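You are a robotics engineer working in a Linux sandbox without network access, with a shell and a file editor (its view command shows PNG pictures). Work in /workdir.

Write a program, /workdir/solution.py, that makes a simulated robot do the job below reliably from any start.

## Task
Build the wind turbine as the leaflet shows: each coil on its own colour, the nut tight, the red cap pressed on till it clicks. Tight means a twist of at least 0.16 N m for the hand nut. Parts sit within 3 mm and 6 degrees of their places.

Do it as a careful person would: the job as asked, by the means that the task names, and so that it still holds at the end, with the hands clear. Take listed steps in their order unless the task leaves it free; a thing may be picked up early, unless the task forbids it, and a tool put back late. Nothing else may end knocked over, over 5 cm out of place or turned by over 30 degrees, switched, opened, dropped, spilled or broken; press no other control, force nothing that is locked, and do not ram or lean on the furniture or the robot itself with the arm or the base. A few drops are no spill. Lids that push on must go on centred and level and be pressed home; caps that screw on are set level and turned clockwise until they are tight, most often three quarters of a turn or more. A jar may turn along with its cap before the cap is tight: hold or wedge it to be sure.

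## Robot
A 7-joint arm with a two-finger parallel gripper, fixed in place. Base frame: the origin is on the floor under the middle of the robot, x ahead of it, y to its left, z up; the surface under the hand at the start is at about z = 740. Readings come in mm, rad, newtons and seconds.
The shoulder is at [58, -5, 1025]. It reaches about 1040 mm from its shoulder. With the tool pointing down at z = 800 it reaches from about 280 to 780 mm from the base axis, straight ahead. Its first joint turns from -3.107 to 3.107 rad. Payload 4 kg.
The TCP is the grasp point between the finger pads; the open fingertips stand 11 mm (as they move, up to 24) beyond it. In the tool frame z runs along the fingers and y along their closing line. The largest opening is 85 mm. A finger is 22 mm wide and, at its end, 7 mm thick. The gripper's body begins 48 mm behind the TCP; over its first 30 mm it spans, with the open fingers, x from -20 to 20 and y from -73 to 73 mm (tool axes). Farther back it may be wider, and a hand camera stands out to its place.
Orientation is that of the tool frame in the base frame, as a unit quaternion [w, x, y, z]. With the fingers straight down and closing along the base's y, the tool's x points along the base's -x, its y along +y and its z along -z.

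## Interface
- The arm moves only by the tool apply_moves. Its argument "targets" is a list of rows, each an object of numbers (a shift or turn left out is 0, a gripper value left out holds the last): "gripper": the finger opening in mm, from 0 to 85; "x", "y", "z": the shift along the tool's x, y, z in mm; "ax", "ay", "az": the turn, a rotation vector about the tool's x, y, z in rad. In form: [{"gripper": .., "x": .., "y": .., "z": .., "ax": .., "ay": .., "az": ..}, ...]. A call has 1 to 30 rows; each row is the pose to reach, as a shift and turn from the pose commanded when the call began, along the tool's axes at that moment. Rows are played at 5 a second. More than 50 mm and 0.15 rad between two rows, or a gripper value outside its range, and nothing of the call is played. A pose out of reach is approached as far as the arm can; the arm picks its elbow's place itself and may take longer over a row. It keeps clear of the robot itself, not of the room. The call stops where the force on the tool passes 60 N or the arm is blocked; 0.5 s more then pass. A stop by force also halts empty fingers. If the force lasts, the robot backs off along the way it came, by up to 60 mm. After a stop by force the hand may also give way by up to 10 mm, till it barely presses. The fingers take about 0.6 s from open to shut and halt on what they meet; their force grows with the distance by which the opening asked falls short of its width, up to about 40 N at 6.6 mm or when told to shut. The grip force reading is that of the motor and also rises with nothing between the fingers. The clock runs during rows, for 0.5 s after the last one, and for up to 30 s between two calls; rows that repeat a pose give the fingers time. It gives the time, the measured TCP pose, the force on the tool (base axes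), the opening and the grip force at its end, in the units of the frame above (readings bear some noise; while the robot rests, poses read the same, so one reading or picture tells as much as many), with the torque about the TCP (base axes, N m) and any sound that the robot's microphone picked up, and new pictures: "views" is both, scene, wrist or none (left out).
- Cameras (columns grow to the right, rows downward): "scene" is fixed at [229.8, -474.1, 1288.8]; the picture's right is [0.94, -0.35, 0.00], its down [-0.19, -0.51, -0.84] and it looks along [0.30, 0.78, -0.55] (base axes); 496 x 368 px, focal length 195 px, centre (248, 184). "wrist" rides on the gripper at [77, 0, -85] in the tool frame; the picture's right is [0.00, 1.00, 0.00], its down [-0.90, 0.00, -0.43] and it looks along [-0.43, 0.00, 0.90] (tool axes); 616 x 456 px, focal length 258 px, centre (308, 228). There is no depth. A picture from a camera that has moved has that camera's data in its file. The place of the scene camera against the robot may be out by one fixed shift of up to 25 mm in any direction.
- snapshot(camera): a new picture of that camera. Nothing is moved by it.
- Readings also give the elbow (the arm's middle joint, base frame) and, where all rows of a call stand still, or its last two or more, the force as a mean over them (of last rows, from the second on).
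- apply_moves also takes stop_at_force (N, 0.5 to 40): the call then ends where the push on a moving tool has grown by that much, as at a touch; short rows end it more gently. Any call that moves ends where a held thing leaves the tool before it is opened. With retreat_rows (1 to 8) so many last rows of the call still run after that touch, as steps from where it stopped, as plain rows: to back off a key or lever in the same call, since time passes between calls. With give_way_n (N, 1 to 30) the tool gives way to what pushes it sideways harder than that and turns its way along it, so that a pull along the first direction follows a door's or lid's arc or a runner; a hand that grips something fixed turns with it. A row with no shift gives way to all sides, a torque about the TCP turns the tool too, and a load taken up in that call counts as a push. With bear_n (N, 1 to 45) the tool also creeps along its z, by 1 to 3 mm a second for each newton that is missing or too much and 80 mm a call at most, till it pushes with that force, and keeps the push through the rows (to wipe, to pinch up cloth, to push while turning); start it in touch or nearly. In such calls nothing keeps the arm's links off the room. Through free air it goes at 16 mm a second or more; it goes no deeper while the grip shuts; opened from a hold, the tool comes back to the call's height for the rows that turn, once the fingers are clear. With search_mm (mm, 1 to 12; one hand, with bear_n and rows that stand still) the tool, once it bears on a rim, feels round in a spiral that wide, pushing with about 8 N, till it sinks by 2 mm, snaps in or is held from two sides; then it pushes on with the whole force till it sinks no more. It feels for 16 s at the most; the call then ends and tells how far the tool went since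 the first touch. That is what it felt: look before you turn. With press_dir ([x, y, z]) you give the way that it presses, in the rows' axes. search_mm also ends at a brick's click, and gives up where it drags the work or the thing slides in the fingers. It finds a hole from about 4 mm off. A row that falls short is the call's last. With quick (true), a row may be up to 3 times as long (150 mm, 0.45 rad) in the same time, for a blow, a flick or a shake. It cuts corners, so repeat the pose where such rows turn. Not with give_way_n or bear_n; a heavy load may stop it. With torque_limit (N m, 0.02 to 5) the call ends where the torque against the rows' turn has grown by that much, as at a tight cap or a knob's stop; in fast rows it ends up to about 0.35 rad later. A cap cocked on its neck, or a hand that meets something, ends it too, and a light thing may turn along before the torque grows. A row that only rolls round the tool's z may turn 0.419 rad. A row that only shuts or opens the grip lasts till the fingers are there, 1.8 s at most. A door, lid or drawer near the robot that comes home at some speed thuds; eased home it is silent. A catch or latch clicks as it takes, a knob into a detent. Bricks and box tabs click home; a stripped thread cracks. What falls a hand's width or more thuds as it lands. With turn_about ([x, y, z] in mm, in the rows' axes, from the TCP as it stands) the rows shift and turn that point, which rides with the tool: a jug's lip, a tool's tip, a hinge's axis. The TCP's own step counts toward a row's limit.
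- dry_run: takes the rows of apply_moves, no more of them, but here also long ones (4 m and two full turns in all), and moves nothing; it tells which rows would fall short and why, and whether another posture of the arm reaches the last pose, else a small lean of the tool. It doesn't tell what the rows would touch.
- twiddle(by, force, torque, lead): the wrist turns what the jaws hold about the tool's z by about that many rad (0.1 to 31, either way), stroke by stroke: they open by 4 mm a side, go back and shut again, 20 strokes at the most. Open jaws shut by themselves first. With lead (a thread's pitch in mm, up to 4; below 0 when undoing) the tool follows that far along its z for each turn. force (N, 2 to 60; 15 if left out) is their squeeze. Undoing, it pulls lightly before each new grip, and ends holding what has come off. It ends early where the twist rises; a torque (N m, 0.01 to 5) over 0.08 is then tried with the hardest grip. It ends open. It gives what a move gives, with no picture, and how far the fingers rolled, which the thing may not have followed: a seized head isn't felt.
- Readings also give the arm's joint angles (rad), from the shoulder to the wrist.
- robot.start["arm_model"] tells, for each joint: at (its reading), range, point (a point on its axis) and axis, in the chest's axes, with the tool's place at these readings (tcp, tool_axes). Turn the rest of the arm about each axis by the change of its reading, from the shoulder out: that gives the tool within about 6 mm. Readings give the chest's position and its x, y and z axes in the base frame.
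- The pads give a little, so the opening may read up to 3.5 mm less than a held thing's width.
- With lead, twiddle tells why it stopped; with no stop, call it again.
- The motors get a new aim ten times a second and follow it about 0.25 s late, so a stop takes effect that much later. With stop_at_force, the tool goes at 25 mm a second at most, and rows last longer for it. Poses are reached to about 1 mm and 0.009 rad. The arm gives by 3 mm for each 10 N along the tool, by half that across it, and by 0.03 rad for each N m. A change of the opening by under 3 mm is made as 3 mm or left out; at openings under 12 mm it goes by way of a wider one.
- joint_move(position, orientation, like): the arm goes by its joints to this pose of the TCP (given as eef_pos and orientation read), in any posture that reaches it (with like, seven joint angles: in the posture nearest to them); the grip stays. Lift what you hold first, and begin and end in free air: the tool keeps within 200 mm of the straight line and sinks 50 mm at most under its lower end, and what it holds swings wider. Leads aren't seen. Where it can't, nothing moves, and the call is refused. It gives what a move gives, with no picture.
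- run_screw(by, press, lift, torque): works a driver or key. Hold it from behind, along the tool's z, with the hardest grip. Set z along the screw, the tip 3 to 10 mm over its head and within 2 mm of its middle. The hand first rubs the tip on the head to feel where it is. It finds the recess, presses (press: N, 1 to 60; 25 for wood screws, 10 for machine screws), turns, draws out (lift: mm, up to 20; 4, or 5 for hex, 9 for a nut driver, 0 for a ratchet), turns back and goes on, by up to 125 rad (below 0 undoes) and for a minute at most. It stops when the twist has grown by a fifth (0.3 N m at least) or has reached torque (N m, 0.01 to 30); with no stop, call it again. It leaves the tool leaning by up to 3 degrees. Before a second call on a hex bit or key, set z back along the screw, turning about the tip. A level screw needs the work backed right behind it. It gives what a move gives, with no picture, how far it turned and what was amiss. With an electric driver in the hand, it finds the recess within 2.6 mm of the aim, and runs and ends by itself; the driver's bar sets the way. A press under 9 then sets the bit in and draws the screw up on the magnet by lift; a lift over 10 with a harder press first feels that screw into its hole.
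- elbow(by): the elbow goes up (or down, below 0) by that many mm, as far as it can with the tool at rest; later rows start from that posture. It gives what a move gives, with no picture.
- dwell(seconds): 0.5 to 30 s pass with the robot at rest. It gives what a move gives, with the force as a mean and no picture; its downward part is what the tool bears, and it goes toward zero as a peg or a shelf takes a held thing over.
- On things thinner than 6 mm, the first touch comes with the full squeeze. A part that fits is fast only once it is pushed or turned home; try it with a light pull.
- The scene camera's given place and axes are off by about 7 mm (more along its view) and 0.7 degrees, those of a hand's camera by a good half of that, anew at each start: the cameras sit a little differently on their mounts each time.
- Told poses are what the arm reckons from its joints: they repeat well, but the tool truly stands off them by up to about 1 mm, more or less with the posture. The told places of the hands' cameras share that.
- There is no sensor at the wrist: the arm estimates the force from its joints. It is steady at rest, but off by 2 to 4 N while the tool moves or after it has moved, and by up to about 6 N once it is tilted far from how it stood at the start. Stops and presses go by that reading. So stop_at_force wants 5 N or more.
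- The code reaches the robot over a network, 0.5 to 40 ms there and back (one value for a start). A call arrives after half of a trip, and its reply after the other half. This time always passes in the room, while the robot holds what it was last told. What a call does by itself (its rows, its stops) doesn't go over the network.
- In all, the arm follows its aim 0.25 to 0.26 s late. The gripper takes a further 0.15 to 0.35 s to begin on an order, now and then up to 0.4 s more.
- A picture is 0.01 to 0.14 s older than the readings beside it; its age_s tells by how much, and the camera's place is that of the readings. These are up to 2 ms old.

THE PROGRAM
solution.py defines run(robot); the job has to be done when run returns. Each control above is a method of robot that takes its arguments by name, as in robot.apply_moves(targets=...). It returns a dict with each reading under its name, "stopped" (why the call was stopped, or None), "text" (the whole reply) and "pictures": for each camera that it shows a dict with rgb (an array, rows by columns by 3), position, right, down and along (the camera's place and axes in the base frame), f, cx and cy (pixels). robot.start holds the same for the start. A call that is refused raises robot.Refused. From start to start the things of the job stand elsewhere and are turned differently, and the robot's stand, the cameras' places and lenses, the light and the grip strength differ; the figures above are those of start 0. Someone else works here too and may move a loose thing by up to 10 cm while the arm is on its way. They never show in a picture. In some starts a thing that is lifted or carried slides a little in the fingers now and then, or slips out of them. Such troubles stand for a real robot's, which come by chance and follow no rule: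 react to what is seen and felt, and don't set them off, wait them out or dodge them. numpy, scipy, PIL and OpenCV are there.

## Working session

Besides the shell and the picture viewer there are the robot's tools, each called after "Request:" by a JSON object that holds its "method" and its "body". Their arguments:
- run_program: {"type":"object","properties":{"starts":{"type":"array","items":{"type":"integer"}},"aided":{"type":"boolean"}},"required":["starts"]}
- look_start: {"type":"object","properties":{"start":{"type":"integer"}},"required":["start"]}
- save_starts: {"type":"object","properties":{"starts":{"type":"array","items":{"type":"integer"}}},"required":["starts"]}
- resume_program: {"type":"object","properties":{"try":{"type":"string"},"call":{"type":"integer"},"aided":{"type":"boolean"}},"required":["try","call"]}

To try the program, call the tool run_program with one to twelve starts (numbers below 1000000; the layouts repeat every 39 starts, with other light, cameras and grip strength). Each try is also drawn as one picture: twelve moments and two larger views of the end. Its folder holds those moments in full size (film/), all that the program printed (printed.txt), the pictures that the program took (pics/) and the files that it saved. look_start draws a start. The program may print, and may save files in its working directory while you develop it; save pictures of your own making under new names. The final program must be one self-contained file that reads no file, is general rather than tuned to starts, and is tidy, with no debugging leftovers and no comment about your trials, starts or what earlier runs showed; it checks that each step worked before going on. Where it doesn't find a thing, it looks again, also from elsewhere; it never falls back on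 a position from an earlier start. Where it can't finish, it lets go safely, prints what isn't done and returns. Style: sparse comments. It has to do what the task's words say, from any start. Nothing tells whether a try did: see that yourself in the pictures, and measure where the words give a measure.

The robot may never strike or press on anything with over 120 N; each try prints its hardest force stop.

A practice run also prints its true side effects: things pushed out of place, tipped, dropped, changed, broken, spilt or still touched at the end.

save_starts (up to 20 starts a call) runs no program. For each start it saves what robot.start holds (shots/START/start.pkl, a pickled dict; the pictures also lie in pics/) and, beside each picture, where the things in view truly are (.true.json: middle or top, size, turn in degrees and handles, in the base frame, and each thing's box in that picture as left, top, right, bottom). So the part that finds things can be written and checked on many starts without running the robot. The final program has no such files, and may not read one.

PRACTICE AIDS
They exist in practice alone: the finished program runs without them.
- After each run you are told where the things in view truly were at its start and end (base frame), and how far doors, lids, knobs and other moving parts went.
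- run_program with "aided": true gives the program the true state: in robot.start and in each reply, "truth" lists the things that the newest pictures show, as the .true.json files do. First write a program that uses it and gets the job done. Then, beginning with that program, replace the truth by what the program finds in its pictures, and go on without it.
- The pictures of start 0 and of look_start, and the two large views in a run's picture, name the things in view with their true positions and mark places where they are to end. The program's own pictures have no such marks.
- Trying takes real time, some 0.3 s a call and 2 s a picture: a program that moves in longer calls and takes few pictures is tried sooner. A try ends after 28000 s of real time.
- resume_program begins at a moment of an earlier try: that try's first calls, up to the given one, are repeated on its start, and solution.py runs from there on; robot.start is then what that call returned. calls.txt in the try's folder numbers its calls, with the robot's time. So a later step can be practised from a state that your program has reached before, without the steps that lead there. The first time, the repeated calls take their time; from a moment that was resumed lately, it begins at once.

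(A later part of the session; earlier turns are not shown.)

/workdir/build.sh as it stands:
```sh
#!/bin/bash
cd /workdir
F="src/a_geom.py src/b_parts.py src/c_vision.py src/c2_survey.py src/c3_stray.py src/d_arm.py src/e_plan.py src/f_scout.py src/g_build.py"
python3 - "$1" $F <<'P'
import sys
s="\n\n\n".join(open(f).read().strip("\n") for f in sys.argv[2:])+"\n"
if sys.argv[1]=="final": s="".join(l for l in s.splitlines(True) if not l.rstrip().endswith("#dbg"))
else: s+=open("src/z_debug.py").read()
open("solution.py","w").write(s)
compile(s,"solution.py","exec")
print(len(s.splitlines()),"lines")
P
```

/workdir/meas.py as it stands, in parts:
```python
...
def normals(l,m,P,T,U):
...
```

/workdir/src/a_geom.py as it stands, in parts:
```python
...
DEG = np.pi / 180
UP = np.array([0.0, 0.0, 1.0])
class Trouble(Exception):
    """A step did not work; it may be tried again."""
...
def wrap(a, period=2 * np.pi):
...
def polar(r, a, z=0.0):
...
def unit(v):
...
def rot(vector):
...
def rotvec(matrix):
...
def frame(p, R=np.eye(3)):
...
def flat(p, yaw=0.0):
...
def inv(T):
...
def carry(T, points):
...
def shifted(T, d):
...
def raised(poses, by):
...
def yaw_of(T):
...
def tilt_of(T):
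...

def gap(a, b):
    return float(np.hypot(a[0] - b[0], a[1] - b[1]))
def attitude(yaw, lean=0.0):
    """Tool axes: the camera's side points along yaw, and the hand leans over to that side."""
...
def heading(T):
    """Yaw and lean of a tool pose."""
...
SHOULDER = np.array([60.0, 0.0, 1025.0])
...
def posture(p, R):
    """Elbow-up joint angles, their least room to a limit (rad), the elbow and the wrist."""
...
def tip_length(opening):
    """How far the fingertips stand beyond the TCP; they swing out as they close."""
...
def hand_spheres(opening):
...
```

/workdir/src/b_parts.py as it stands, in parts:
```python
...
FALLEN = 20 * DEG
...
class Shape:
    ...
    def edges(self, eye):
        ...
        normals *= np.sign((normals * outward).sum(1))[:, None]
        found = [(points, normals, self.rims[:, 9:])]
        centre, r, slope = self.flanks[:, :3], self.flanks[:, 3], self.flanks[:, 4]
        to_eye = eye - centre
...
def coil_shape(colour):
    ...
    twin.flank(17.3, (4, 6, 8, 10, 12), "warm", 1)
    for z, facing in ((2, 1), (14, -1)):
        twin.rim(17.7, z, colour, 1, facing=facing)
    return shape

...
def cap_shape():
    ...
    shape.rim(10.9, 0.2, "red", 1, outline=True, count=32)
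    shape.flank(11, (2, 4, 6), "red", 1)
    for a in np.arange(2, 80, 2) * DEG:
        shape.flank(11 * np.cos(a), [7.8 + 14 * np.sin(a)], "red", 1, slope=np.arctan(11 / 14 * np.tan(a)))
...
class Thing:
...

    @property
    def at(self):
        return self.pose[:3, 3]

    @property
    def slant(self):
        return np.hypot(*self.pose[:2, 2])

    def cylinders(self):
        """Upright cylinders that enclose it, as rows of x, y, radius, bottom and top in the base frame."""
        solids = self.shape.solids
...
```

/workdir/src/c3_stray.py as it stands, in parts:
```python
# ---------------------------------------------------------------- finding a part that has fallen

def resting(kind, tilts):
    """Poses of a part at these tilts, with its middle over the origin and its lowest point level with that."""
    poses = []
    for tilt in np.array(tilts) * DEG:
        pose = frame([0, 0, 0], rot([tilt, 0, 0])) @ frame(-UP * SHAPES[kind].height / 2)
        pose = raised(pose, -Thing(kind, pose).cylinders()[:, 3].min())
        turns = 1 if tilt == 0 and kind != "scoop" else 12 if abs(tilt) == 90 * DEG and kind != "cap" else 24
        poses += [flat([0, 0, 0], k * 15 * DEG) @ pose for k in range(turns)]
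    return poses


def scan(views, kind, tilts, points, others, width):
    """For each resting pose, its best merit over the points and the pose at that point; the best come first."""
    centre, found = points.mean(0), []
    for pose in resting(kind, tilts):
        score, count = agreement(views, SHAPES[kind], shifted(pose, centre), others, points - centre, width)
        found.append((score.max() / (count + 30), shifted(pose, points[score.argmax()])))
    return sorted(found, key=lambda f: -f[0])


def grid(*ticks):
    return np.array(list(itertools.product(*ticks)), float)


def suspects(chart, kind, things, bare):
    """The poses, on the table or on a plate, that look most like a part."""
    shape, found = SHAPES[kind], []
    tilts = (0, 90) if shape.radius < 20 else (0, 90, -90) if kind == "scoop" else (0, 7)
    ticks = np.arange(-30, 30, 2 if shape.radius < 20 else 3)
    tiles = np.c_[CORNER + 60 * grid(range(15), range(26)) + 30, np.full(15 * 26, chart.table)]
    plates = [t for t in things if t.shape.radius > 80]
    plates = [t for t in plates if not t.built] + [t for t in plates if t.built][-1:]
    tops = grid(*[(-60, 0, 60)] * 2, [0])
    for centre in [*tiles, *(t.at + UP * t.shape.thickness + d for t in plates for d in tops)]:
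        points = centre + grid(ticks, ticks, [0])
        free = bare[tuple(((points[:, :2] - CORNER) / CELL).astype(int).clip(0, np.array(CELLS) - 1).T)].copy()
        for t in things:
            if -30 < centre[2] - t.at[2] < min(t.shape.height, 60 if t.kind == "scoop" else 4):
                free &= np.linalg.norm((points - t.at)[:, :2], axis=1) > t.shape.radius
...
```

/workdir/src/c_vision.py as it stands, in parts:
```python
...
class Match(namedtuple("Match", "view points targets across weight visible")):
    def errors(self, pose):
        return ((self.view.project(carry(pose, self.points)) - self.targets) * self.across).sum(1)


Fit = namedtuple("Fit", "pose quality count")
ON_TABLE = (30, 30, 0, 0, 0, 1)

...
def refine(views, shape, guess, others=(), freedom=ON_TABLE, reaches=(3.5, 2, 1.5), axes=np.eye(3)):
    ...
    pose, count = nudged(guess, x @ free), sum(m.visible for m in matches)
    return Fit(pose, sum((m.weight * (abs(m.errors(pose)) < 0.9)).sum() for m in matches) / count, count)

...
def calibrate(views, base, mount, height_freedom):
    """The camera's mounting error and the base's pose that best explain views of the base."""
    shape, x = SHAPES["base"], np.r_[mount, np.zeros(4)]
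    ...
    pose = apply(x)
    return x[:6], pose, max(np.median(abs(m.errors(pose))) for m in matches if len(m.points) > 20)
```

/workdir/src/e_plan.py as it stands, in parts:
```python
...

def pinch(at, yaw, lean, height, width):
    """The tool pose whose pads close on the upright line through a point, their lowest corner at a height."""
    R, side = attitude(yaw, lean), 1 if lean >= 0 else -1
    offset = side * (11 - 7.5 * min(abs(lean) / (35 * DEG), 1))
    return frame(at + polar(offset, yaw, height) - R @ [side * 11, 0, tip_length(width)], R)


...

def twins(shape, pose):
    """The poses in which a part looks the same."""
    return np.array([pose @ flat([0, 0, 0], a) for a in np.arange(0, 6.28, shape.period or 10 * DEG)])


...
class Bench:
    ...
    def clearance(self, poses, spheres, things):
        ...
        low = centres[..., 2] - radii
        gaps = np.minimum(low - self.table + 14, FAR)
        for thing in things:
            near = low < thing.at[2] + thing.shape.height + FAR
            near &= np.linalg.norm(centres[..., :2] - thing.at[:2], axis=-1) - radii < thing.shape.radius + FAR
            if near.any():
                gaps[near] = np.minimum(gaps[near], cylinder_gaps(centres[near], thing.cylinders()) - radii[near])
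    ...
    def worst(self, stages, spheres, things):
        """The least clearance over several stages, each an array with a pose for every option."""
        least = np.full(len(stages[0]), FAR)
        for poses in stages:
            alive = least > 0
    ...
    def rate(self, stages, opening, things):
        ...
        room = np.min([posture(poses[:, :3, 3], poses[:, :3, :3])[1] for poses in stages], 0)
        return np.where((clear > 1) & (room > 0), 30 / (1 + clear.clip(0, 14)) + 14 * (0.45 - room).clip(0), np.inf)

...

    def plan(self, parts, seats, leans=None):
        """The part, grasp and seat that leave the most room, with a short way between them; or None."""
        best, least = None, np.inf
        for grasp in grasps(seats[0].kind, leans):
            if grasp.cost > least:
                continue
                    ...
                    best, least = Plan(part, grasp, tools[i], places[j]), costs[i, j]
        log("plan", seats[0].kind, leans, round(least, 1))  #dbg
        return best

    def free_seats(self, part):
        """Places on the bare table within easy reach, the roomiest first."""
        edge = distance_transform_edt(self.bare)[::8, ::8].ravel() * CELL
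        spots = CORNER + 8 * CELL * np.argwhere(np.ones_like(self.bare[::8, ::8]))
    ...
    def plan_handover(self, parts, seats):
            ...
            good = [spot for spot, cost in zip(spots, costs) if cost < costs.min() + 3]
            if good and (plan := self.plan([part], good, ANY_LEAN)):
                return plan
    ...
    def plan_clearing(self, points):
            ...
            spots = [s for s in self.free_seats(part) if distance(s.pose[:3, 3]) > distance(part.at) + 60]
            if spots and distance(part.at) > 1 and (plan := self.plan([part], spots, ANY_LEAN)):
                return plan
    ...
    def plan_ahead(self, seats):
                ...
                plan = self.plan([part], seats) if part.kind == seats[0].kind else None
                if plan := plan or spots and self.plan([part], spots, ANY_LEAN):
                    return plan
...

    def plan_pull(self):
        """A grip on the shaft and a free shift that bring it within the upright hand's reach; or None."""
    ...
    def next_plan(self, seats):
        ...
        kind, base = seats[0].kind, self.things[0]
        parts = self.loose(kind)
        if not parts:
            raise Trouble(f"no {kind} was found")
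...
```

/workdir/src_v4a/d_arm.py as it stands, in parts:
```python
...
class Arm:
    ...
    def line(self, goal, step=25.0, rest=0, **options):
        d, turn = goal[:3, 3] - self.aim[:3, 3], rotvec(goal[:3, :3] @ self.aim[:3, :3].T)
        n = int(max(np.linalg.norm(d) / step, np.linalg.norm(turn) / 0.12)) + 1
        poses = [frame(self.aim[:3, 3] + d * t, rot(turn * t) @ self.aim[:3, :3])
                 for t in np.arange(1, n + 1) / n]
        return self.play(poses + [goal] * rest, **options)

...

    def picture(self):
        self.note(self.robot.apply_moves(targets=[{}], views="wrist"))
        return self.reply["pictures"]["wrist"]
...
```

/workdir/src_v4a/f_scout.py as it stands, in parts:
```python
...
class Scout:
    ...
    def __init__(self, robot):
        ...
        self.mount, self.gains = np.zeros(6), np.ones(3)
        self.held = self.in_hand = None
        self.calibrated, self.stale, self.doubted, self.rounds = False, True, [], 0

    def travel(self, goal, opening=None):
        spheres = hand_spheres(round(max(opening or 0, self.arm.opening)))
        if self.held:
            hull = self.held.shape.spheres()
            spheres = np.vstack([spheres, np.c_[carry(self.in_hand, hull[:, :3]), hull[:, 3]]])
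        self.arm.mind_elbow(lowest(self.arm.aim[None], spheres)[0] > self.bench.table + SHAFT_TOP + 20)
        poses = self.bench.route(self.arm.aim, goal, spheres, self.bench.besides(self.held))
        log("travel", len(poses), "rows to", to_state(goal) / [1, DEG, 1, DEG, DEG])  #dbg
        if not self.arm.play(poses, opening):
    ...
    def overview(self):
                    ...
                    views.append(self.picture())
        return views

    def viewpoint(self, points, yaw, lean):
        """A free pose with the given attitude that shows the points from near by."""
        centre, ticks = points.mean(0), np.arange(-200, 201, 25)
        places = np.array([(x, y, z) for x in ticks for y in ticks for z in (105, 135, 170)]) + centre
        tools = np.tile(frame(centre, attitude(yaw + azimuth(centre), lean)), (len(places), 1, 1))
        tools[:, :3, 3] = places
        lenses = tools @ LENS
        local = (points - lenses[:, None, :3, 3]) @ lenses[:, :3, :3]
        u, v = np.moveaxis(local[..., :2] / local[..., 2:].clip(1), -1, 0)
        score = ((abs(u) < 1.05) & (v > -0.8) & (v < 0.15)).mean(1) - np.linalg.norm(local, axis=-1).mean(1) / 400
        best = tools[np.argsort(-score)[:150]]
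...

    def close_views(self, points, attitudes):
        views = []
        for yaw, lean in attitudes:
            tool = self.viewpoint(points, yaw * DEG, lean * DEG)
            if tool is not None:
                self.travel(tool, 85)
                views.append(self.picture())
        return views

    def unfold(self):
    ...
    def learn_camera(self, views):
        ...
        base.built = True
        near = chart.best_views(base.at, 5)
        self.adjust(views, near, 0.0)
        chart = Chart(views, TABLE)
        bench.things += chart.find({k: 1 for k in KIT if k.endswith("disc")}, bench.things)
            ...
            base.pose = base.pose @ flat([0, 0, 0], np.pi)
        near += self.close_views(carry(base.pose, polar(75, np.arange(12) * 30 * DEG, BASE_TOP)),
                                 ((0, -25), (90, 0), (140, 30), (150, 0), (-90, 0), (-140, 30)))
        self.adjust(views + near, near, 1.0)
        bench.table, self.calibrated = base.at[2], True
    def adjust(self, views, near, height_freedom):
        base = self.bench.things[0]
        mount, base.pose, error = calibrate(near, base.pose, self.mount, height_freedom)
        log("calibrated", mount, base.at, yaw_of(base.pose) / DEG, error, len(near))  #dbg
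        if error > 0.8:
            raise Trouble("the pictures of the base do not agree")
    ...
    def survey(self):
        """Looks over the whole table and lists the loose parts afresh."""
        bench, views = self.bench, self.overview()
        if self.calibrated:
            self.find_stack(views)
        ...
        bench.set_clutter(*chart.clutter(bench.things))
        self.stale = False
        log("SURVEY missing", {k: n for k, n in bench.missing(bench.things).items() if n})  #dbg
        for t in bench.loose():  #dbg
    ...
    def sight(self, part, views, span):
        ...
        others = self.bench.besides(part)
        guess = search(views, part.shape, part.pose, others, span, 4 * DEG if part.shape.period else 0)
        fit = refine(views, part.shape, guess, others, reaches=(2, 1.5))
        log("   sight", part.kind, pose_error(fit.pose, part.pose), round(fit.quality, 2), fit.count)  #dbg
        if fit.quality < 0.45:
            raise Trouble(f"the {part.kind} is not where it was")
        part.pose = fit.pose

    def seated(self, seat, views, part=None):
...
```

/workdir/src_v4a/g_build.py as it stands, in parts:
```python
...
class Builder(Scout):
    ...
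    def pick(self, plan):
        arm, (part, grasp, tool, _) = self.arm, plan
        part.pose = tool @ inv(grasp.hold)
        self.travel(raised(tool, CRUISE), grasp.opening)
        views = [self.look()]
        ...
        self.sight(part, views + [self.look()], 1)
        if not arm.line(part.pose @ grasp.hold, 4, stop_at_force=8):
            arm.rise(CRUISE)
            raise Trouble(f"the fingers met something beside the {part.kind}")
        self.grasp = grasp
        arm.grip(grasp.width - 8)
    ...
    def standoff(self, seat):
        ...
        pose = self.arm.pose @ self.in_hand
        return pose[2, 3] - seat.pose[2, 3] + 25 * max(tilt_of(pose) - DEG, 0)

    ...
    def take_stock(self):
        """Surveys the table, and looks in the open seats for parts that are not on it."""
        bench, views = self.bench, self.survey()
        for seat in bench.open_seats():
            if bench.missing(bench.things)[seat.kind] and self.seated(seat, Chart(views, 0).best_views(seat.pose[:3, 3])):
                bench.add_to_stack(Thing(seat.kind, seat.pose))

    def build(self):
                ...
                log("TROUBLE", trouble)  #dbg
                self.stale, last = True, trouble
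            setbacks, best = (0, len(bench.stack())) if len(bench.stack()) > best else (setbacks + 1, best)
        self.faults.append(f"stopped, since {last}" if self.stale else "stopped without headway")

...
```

View /workdir/v/a.png

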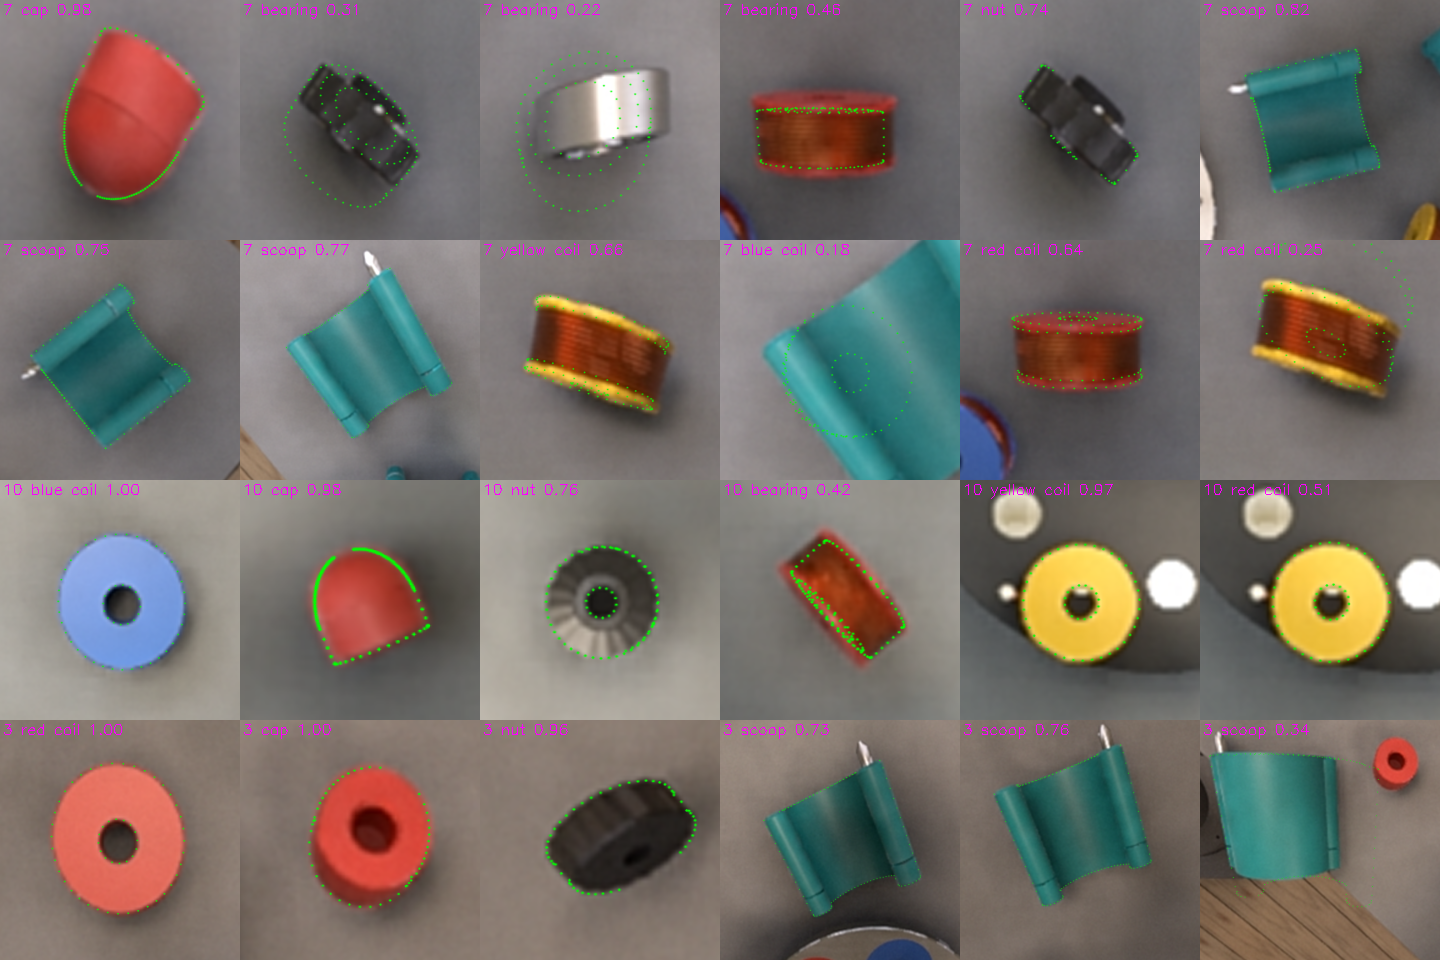

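```bash
cd /workdir && python3 - <<'E'
def edit(p,*pairs):
    s=open(p).read()
    for a,b in pairs:
        assert s.count(a)==1,(p,a,s.count(a))
        s=s.replace(a,b)
    open(p,'w').write(s)

edit('src/a_geom.py',('''def gap(a, b):''','''def steps(start, goal, length, angle):
    """Evenly spaced poses that lead straight to the goal."""
    d, turn = goal[:3, 3] - start[:3, 3], rotvec(goal[:3, :3] @ start[:3, :3].T)
    n = int(max(np.linalg.norm(d) / length, np.linalg.norm(turn) / angle)) + 1
    return [frame(start[:3, 3] + d * t, rot(turn * t) @ start[:3, :3]) for t in np.arange(1, n + 1) / n]


def gap(a, b):'''))

edit('src/d_arm.py',('''        d, turn = goal[:3, 3] - self.aim[:3, 3], rotvec(goal[:3, :3] @ self.aim[:3, :3].T)
        n = int(max(np.linalg.norm(d) / step, np.linalg.norm(turn) / 0.12)) + 1
        poses = [frame(self.aim[:3, 3] + d * t, rot(turn * t) @ self.aim[:3, :3])
                 for t in np.arange(1, n + 1) / n]
        return self.play(poses + [goal] * rest, **options)''','''        return self.play(steps(self.aim, goal, step, 0.12) + [goal] * rest, **options)'''))

edit('src/b_parts.py',
('''        found = [(points, normals, self.rims[:, 9:])]
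''','''        # What is marked on a face is lost when that is seen from the side.
        ok = (abs(unit(points - eye)[:, 2]) > 0.3) | (np.hypot(*points[:, :2].T) > 0.9 * self.radius)
        ok |= self.rims[:, 11] > 0
        found = [(points[ok], normals[ok], self.rims[ok, 9:])]
'''),
('''    for z, facing in ((2, 1), (14, -1)):
        twin.rim(17.7, z, colour, 1, facing=facing)
''','''    for z, facing in ((2, 1), (14, -1)) if colour != "red" else ():
        twin.rim(17.7, z, colour, 1, facing=facing)
'''),
('''    shape.flank(11, (2, 4, 6), "red", 1)
''','''    shape.rim(4.2, 0, "light", -1, count=16)
    shape.flank(11, (2, 4, 6), "red", 1)
'''),
('''    def cylinders(self):
''','''    @property
    def middle(self):
        return carry(self.pose, UP * self.shape.height / 2)

    @property
    def bottom(self):
        return self.cylinders()[:, 3].min()

    def cylinders(self):
'''))

open('src/c3_stray.py','w').write('''# ---------------------------------------------------------------- finding a part that has fallen

def grid(*ticks):
    return np.array(list(itertools.product(*ticks)), float)


def resting(kind, tilts, turns=24):
    """Poses of a part at these tilts, with its middle over the origin and its lowest point level with that."""
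    poses = []
    for tilt in tilts:
        pose = frame([0, 0, 0], rot([tilt * DEG, 0, 0])) @ frame(-UP * SHAPES[kind].height / 2)
        pose = raised(pose, -Thing(kind, pose).bottom)
        count = turns if abs(tilt) == 90 else 24 if tilt or kind == "scoop" else 1
        poses += [flat([0, 0, 0], k * 15 * DEG) @ pose for k in range(count)]
    return poses


def scan(views, kind, tilts, points, others, width):
    """For each resting pose, its best merit over the points and the pose at that point; the best come first."""
    centre, found = points.mean(0), []
    for pose in resting(kind, tilts, 24 if kind == "cap" else 12):
        score, count = agreement(views, SHAPES[kind], shifted(pose, centre), others, points - centre, width)
        found.append((score.max() / (count + 30), shifted(pose, points[score.argmax()])))
    return sorted(found, key=lambda f: -f[0])


def suspects(chart, kind, things, bare, near):
    """Things on the table or on a plate that may be the part; first those that look it, and are near a point."""
    shape, found = SHAPES[kind], []
    tilts = (0, 90) if shape.radius < 20 else (0, 90, -90) if kind == "scoop" else (0, 7)
    ticks = np.arange(-30, 30, 2 if shape.radius < 20 else 3)
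    plates = [t for t in things if t.shape.radius > 80]
    plates = [t for t in plates if not t.built] + [t for t in plates if t.built][-1:]
    tiles = [*(np.r_[CORNER + 30, chart.table] + 60 * grid(range(15), range(26), [0])),
             *(t.at + d for t in plates for d in grid((-60, 0, 60), (-60, 0, 60), [t.shape.thickness]))]
    for centre in tiles:
        points = centre + grid(ticks, ticks, [0])
        free = bare[tuple(((points[:, :2] - CORNER) / CELL).astype(int).clip(0, np.array(CELLS) - 1).T)]
        for t in things:
            if -30 < centre[2] - t.at[2] < (4 if t.shape.radius > 80 else t.shape.height - 11):
                free &= np.linalg.norm((points - t.middle)[:, :2], axis=1) > t.shape.radius
        if free.any() and (views := chart.best_views(centre)):
            merit, pose = scan(views, kind, tilts, points[free], [t for t in things if t.built], 1.3)[0]
            found.append((merit - min(gap(centre, near) / 2500, 0.15), Thing(kind, pose)))
    ranked = [thing for _, thing in sorted(found, key=lambda f: -f[0])]
    return [t for k, t in enumerate(ranked[:20]) if all(gap(t.middle, u.middle) > shape.radius for u in ranked[:k])]


def settled(part, levels):
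    """The pose of a part if it stood or lay flat on the nearest of some levels."""
    tilt, middle = tilt_of(part.pose), part.middle
    line = unit(np.cross(UP, part.pose[:3, 2]))
    pose = frame(middle, rot(line * -wrap(tilt, np.pi / 2))) @ frame(-middle) @ part.pose
    bottom = Thing(part.kind, pose).bottom
    return raised(pose, min(levels - bottom, key=abs))


def fit_stray(views, guess, others, table):
    """Fits a part that may lie, lean or stand on something, near a guess."""
    kind, shape, fits = guess.kind, guess.shape, []
    tilts = {"scoop": (0, 20, -20, 75, -75, 90, -90), "cap": (0, 25, 65, 90, 135, 170)}.get(
        kind, (0, 25, 45, 65, 90) if shape.radius < 20 else (0, 5, 10))
    points = np.r_[guess.middle[:2], guess.bottom] + grid(range(-10, 11, 2), range(-10, 11, 2), range(-8, 17, 4))
    for pose in [guess.pose] + [pose for _, pose in scan(views, kind, tilts, points, others, 2.2)[:5]]:
        for reaches in ((5, 3.5), (2.5, 1.5)):
            if kind.endswith("disc"):
                pose = search(views, shape, pose, others, 0, 60 * DEG, axes=pose[:3, :3])
            fit = refine(views, shape, pose, others, (5, 5, 5, 0.3, 0.3, 0.3), reaches, pose[:3, :3])
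            pose = fit.pose
        fits.append(fit)
    free = max(fits, key=lambda f: f.quality)
    levels = np.array([table] + [t.at[2] + t.shape.thickness for t in others
                                 if t.shape.radius > 80 and gap(t.at, guess.middle) < 95])
    fit = better(refine(views, shape, settled(Thing(kind, free.pose), levels), others), free)
    log("   stray", kind, "free", round(free.quality, 2), Thing(kind, free.pose).middle, round(tilt_of(free.pose) / DEG), "->", round(fit.quality, 2), Thing(kind, fit.pose).middle, round(tilt_of(fit.pose) / DEG), fit.count)  #dbg
    return fit._replace(pose=find_pegs(views, kind, fit.pose))
''')

edit('src/c_vision.py',('''    return x[:6], pose, max(np.median(abs(m.errors(pose))) for m in matches if len(m.points) > 20)''',
'''    return x[:6], pose, min(m.met(pose) / m.visible for m in matches if m.visible > 60)'''),
('''self.targets) * self.across).sum(1)
''','''self.targets) * self.across).sum(1)

    def met(self, pose):
        return (self.weight * (abs(self.errors(pose)) < 0.9)).sum()
'''),
('''sum((m.weight * (abs(m.errors(pose)) < 0.9)).sum() for m in matches) / count''','''sum(m.met(pose) for m in matches) / count'''),
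('''"""The camera's mounting error and the base's pose that best explain views of the base."""''','''"""The camera's mounting error and the base's pose that best explain views of it, and the worst view's fit."""'''))

edit('src/e_plan.py',
('''def pinch(at, yaw, lean, height, width):
    """The tool pose whose pads close on the upright line through a point, their lowest corner at a height."""
    R, side = attitude(yaw, lean), 1 if lean >= 0 else -1
    offset = side * (11 - 7.5 * min(abs(lean) / (35 * DEG), 1))
    return frame(at + polar(offset, yaw, height) - R @ [side * 11, 0, tip_length(width)], R)
''','''def pinch(at, yaw, lean, height, width, past=None):
    """The tool pose whose pads close on the upright line through a point, their lowest corner at a height."""
    R, side = attitude(yaw, lean), 1 if lean >= 0 else -1
    offset = 11 - 7.5 * min(abs(lean) / (35 * DEG), 1.3) if past is None else 22 * np.cos(lean) - past
    return frame(at + polar(side * offset, yaw, height) - R @ [side * 11, 0, tip_length(width)], R)
'''),
('''def twins(shape, pose):
    """The poses in which a part looks the same."""
    return np.array([pose @ flat([0, 0, 0], a) for a in np.arange(0, 6.28, shape.period or 10 * DEG)])
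''','''def side_grasps(kind):
    """The ways to hold a part that lies on its side, with the pads just clear of what it lies on."""
    radius = SHAPES[kind].radius
    width, height, past, yaws = (66.6, 28, 4.6, (-90, 90)) if kind == "scoop" else \\
        (2 * radius, 1.5, min(radius - 1.8, 12), (0,))
    return [Grasp(pinch(np.zeros(3), yaw * DEG, side * lean * DEG, height, width, past), width, width + 15,
                  abs(lean - 55) / 8) for lean in (55, 45, 65, 35, 75, 90) for side in (1, -1) for yaw in yaws]


def twins(shape, pose):
    """The poses in which a part looks the same."""
    poses = [pose]
    if tilt_of(pose) > FALLEN and shape.fallen is not shape:
        poses.append(pose @ frame(UP * shape.height, rot([np.pi, 0, 0])))
    return np.array([p @ flat([0, 0, 0], a) for p in poses for a in np.arange(0, 6.28, shape.period or 10 * DEG)])
'''),
('''        gaps = np.minimum(low - self.table + 14, FAR)
        for thing in things:
            near = low < thing.at[2] + thing.shape.height + FAR
            near &= np.linalg.norm(centres[..., :2] - thing.at[:2], axis=-1) - radii < thing.shape.radius + FAR
''','''        gaps = np.minimum(low - self.table + np.where(radii < 8, 14, 0), FAR)
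        for thing in things:
            radius, height, slant = thing.shape.radius, thing.shape.height, thing.slant
            near = low < thing.at[2] + height + slant * radius + FAR
            near &= np.linalg.norm(centres[..., :2] - thing.at[:2], axis=-1) - radii < radius + slant * height + FAR
'''),
('''        least = np.full(len(stages[0]), FAR)
''','''        level = abs(stages[0][:, 2, 1]) < 0.25
        least = FAR * (level & (lowest(stages[0], spheres) > self.table - 0.5))
'''),
('''        return np.where((clear > 1) & (room > 0), 30 / (1 + clear.clip(0, 14)) + 14 * (0.45 - room).clip(0), np.inf)''',
'''        cost = 30 / (1 + clear.clip(0, 14)) + 14 * (0.45 - room).clip(0) + 20 * abs(stages[0][:, 2, 1])
        return np.where((clear > 1) & (room > 0), cost, np.inf)'''),
('''    def plan(self, parts, seats, leans=None):''','''    def plan(self, parts, seats, ways=None):'''),
('''        for grasp in grasps(seats[0].kind, leans):
            if grasp.cost > least:''','''        for grasp in ways or grasps(seats[0].kind):
            if grasp.cost > least:'''),
('''log("plan", seats[0].kind, leans, round(least, 1))''','''log("plan", seats[0].kind, len(ways or ()), round(least, 1), best and [round(heading(T)[1] / DEG) for T in (best.tool, best.seat.pose @ best.grasp.hold)])'''),
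('''    def free_seats(self, part):
        """Places on the bare table within easy reach, the roomiest first."""
''','''    def plan_move(self, part, seats):
        """A plan that takes a part to one of some seats on the table, with any grasp."""
        fallen = tilt_of(part.pose) > FALLEN and part.shape.radius < 80
        ways = side_grasps(part.kind) * int(fallen) + grasps(part.kind, ANY_LEAN)
        return self.plan([part], seats, ways) if seats else None

    def free_seats(self, part):
        """Places on the bare table within easy reach, the roomiest first."""
'''),
('''            if good and (plan := self.plan([part], good, ANY_LEAN)):''','''            if plan := self.plan_move(part, good):'''),
('''            if spots and distance(part.at) > 1 and (plan := self.plan([part], spots, ANY_LEAN)):''','''            if distance(part.at) > 1 and (plan := self.plan_move(part, spots)):'''),
('''plan or spots and self.plan([part], spots, ANY_LEAN):''','''plan or self.plan_move(part, spots):'''),
('''    def plan_pull(self):''','''    def plan_rescue(self, part):
        """A plan that stands a fallen part up on the table or, failing that, lays it where this can be done."""
        seats = self.free_seats(part)
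        plan = self.plan_move(part, seats)
        if plan or not seats or tilt_of(part.pose) < FALLEN or part.shape.radius > 80:
            return plan
        lying = np.array([shifted(pose, seat.pose[:3, 3]) for seat in seats if not yaw_of(seat.pose)
                          for pose in resting(part.kind, (90, -90))])
        costs = np.min([self.rate_picks(lying @ flat([0, 0, 0], np.pi / 2 * (part.kind != "scoop")) @ g.hold, g,
                                        self.besides(part)) for g in side_grasps(part.kind) if g.cost < 1], 0)
        return self.plan_move(part, [Seat(part.kind, None, pose) for pose in lying[costs < costs.min() + 1]])

    def plan_pull(self):'''),
('''        parts = self.loose(kind)
        if not parts:''','''        for part in self.loose():
            if (part.slant > 0.02 or part.at[2] > self.table + 3) and (plan := self.plan_rescue(part)):
                return plan
        parts = self.loose(kind)
        if not parts:'''))

edit('src/f_scout.py',
('''        self.held = self.in_hand = None
''','''        self.held = self.in_hand = self.target = None
'''),
('''    def travel(self, goal, opening=None):
        spheres = hand_spheres(round(max(opening or 0, self.arm.opening)))
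        if self.held:
            hull = self.held.shape.spheres()
            spheres = np.vstack([spheres, np.c_[carry(self.in_hand, hull[:, :3]), hull[:, 3]]])
        self.arm.mind_elbow(lowest(self.arm.aim[None], spheres)[0] > self.bench.table + SHAFT_TOP + 20)
        poses = self.bench.route(self.arm.aim, goal, spheres, self.bench.besides(self.held))
''','''    def spheres(self, opening=None):
        """The hand and what it holds."""
        spheres = hand_spheres(round(max(opening or 0, self.arm.opening)))
        if self.held:
            hull = self.held.shape.spheres()
            spheres = np.vstack([spheres, np.c_[carry(self.in_hand, hull[:, :3]), hull[:, 3]]])
        return spheres

    def travel(self, goal, opening=None):
        spheres = self.spheres(opening)
        self.arm.mind_elbow(lowest(self.arm.aim[None], spheres)[0] > self.bench.table + SHAFT_TOP + 20)
        poses = self.bench.route(self.arm.aim, goal, spheres, self.bench.besides(self.held))
        poses = [row for a, b in zip([self.arm.aim] + poses, poses) for row in steps(a, b, 48, 0.145)]
'''),
('''    def picture(self):
''','''    def back_off(self):
        """Goes straight up as far as is free, since things may no longer be where they were."""
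        poses = np.array([raised(self.arm.aim, d) for d in range(0, 300, 15)])
        clear = self.bench.clearance(poses, self.spheres(), self.bench.besides(self.held))
        free = (clear >= min(clear[0], 1)) & (posture(poses[:, :3, 3], poses[:, :3, :3])[1] > 0.05)
        count = np.cumprod(free & (poses[:, 2, 3] < self.bench.table + 300)).sum()
        if count > 1:
            self.arm.line(poses[count - 1], 5, stop_at_force=15)

    def picture(self):
'''),
('''    def viewpoint(self, points, yaw, lean):
        """A free pose with the given attitude that shows the points from near by."""''','''    def from_above(self):
        """A picture of the stack, taken clear over the shaft."""
        self.travel(frame(self.bench.things[0].at + [-70, 0, 300], attitude(0, -22 * DEG)), 85)
        return self.picture()

    def viewpoint(self, points, yaw, lean, top):
        """A free pose with the given attitude that shows the points from near by, below a line in the picture."""'''),
('''(v > -0.8)''','''(v > -top)'''),
('''    def close_views(self, points, attitudes):
        views = []
        for yaw, lean in attitudes:
            tool = self.viewpoint(points, yaw * DEG, lean * DEG)
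            if tool is not None:
                self.travel(tool, 85)
                views.append(self.picture())
        return views
''','''    def close_views(self, points, attitudes, top=0.8):
        for yaw, lean in attitudes:
            tool = self.viewpoint(points, yaw * DEG, lean * DEG, top)
            if tool is not None:
                self.travel(tool, 85)
                yield self.picture()
'''),
('''        near = chart.best_views(base.at, 5)
        self.adjust(views, near, 0.0)
''','''        near = chart.best_views(base.at, 5) + [self.from_above()]
        self.adjust(views + near, near, 0.0)
'''),
('''        near += self.close_views(carry(base.pose, polar(75, np.arange(12) * 30 * DEG, BASE_TOP)),
                                 ((0, -25), (90, 0), (140, 30), (150, 0), (-90, 0), (-140, 30)))
''','''        for view in self.close_views(carry(base.pose, polar(75, np.arange(12) * 30 * DEG, BASE_TOP)),
                                     ((0, -25), (90, 0), (140, 30), (150, 0), (-90, 0), (-140, 30))):
            near.append(view)
            if refine([view], base.shape, search([view], base.shape, base.pose, (), 14, step=2)).quality < 0.3:
                raise Trouble("the base has been moved")
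'''),
('''        mount, base.pose, error = calibrate(''','''        mount, base.pose, quality = calibrate('''),
('''/ DEG, error, len(near))''','''/ DEG, quality, len(near))'''),
('''        if error > 0.8:''','''        if quality < 0.35:'''),
('''        """Looks over the whole table and lists the loose parts afresh."""
        bench, views = self.bench, self.overview()
''','''        """Looks over the whole table and lists the loose parts afresh; what has moved gets a closer look."""
        bench, views = self.bench, self.overview()
        known = bench.besides(self.target) if self.calibrated else None
'''),
('''        self.stale = False
        log("SURVEY''','''        for part in bench.loose() if known else ():
            if not any(t.kind == part.kind and np.linalg.norm(t.at - part.at) < 5 for t in known):
                bench.things.remove(part)
                self.inspect(part)
        log("SURVEY'''),
('''        return views

    def find_stack(self, views):
        plate = self.bench.plate()
        near = Chart(views, plate.at[2]).best_views(plate.at)
        for span, step in ((0, 1), (8, 1.5), (110, 2.5)):
            if self.track(near, span, step):
                return
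        raise Trouble("the base was not found again")
''','''        return chart

    def find_stack(self, views):
        plate = self.bench.plate()
        near = Chart(views, plate.at[2]).best_views(plate.at)
        found = self.track(near) or self.track(near, 8, 1.5) or self.track(near, 110, 2.5)
        if not (found and self.track([self.from_above()], 3)):
            raise Trouble("the base was not found again")

    def inspect(self, guess):
        """Looks from all round at what may be a part, and lists it if it is one."""
        bench, points = self.bench, guess.middle + polar(min(guess.shape.radius, 25), np.arange(6) * 60 * DEG)
        bench.things.append(guess)
        views = list(self.close_views(points, ((135, 15), (70, 5), (0, -25), (-70, 5), (-135, 15)), 0.3))
        bench.things.remove(guess)
        fit = fit_stray(views, guess, bench.things, bench.table)
        part = Thing(guess.kind, fit.pose)
        if fit.quality > 0.5 and all(np.linalg.norm(t.middle - part.middle) > 10 for t in bench.things):
            bench.things.append(part)

    def hunt(self, chart, near):
        """Looks for the parts that are neither built in nor standing on the table."""
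        bench = self.bench
        for kind in filter(bench.missing(bench.things).get, KIT):
            for guess in suspects(chart, kind, bench.things, bench.bare, near)[:5]:
                log("SUSPECT", kind, guess.middle, round(tilt_of(guess.pose) / DEG))  #dbg
                if bench.missing(bench.things)[kind]:
                    self.inspect(guess)
'''),
('''        guess = search(views, part.shape, part.pose, others, span, 4 * DEG if part.shape.period else 0)
''','''        guess = search(views, part.shape, part.pose, others, span, 4 * DEG * bool(part.shape.period or part.slant))
'''),
('''        if fit.quality < 0.45:
            raise Trouble(f"the {part.kind} is not where it was")
        part.pose = fit.pose
''','''        if fit.count < 15:
            return
        if fit.quality < (0.45 if part.slant < 0.3 else 0.3):
            raise Trouble(f"the {part.kind} is not where it was")
        part.pose = fit.pose
'''))

edit('src/g_build.py',
('''        part.pose = tool @ inv(grasp.hold)
''','''        self.target, part.pose = part, tool @ inv(grasp.hold)
'''),
('''        if not arm.line(part.pose @ grasp.hold, 4, stop_at_force=8):
            arm.rise(CRUISE)
            raise Trouble(f"the fingers met something beside the {part.kind}")
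''','''        tool = part.pose @ grasp.hold
        if not arm.line(tool, 4, stop_at_force=8):
            if arm.pose[2, 3] > tool[2, 3] + 2.5:
                arm.rise(CRUISE)
                raise Trouble(f"the fingers met something beside the {part.kind}")
            arm.rise(2.5)
            grasp = grasp._replace(hold=inv(part.pose) @ arm.aim)
'''),
('''25 * max(tilt_of(pose) - DEG, 0)''','''25 * max(tilt_of(inv(seat.pose) @ pose) - DEG, 0)'''),
('''        """Surveys the table, and looks in the open seats for parts that are not on it."""
        bench, views = self.bench, self.survey()
        for seat in bench.open_seats():
            if bench.missing(bench.things)[seat.kind] and self.seated(seat, Chart(views, 0).best_views(seat.pose[:3, 3])):
                bench.add_to_stack(Thing(seat.kind, seat.pose))
''','''        """Surveys the table; parts that are not on it may be in their seats, or have fallen."""
        bench, near = self.bench, (self.target.at if self.target else SHOULDER)
        chart = self.survey()
        for seat in bench.open_seats():
            if bench.missing(bench.things)[seat.kind] and self.seated(seat, chart.best_views(seat.pose[:3, 3])):
                bench.add_to_stack(Thing(seat.kind, seat.pose))
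        self.hunt(chart, near)
        bench.set_clutter(*chart.clutter(bench.things))
        self.stale = False
'''),
('''                self.stale, last = True, trouble
''','''                self.stale, last = True, trouble
                self.back_off()
'''))
E
./build.sh; grep -n "self.held.pose\|def set_clutter" -A2 src/*.py
```

```text
2003 lines
src/e_plan.py:164:    def set_clutter(self, tops, bare):
src/e_plan.py-165-        columns = [tops[tops[:, 2] - d > self.table] - UP * d for d in range(0, 270, 30)]
src/e_plan.py-166-        self.clutter, self.bare = cKDTree(np.vstack(columns + [[0, 0, 0]])), bare
--
src/f_scout.py:50:            self.held.pose = view.tool @ self.in_hand
src/f_scout.py-51-        keep(self, view, picture)  #dbg
src/f_scout.py-52-        return view
```

```bash
cd /workdir && ls && cat build.sh && wc -l src/*
```

```text
base0.py
base1.py
build.sh
ev.sh
exp_drop.py
lg.sh
lib.py
m0.npy
meas.py
meas2.py
pics
runs
seqs.pkl
shots
sol_v3_dev.py
solution.py
src
src_v1
src_v2
src_v4a
start0
states
t0.py
t1.py
t10.py
t2.py
t3.py
t4.py
t5.py
t6.py
t7.py
t8.py
t9.py
v
#!/bin/bash
cd /workdir
F="src/a_geom.py src/b_parts.py src/c_vision.py src/c2_survey.py src/c3_stray.py src/d_arm.py src/e_plan.py src/f_scout.py src/g_build.py"
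python3 - "$1" $F <<'P'
import sys
s="\n\n\n".join(open(f).read().strip("\n") for f in sys.argv[2:])+"\n"
if sys.argv[1]=="final": s="".join(l for l in s.splitlines(True) if not l.rstrip().endswith("#dbg"))
else: s+=open("src/z_debug.py").read()
open("solution.py","w").write(s)
compile(s,"solution.py","exec")
print(len(s.splitlines()),"lines")
P
  169 src/a_geom.py
  233 src/b_parts.py
  179 src/c2_survey.py
   76 src/c3_stray.py
  213 src/c_vision.py
   98 src/d_arm.py
  425 src/e_plan.py
  236 src/f_scout.py
  262 src/g_build.py
  102 src/z_debug.py
 1993 total
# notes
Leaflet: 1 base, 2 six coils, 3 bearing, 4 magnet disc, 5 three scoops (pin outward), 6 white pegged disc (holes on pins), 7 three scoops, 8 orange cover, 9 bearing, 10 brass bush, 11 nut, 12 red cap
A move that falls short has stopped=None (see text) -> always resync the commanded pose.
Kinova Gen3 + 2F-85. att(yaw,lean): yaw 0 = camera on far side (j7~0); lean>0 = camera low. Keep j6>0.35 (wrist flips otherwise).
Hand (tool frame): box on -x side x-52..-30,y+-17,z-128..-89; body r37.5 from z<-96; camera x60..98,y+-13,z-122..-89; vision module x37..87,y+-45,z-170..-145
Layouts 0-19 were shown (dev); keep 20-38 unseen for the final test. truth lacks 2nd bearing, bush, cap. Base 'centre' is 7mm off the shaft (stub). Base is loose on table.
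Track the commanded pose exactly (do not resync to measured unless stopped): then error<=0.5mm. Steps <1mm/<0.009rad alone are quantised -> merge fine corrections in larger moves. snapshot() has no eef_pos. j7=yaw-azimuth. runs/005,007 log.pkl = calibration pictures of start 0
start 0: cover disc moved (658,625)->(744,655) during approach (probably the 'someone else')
Wrist cam: pinhole, f right, centre = told-0.5px; mount error ~5mm/0.6deg per start (fit 6 dof on base patches, meas.py). Base top z=758, patches r23 at radius 56.
Told camera position = eef_pos + const bias(0.5mm, base frame) + 0.15 noise -> take tool pose from the camera data.
DIMS (above table): base r85 top18, collar r12 top28, coil pegs r4 top32, shaft r5 to 221, M8 to 247, black stub 14 long on a yellow patch's side. coil r18 h16 hole5.3; bearing r15 h12 rings 12.2/8.3/5.4; magnet disc r85 t8 hub r13 h26 bore5.35, pegs r3 h10 at radius 22 & 76 (yaw+120k), magnets r7.5 at 56 (15deg off); white t5 hub h23, holes r3.75 at 76 (yaw+120k), pegs at +60; cover same w/o pegs; scoop posts r6.5 chord54 h60 pin to 70, x=inner->pin, apex at +y; bush r11 h12; nut r15.6 h14 hole4.2; cap r11 h22 dome.
Stack: bearing 28, magnet 40, scoops 48, white 108, scoops 113, cover 173, bearing 196, bush 208, nut ~220. Leaflet rotor yaw: lower pegs at stub direction-90+120k (keep it so).
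Plan: leaned (35deg, camera low) grasps guide parts down the shaft; move base closer if >~630 from shoulder; src/*.py concatenated by build.sh into solution.py
```

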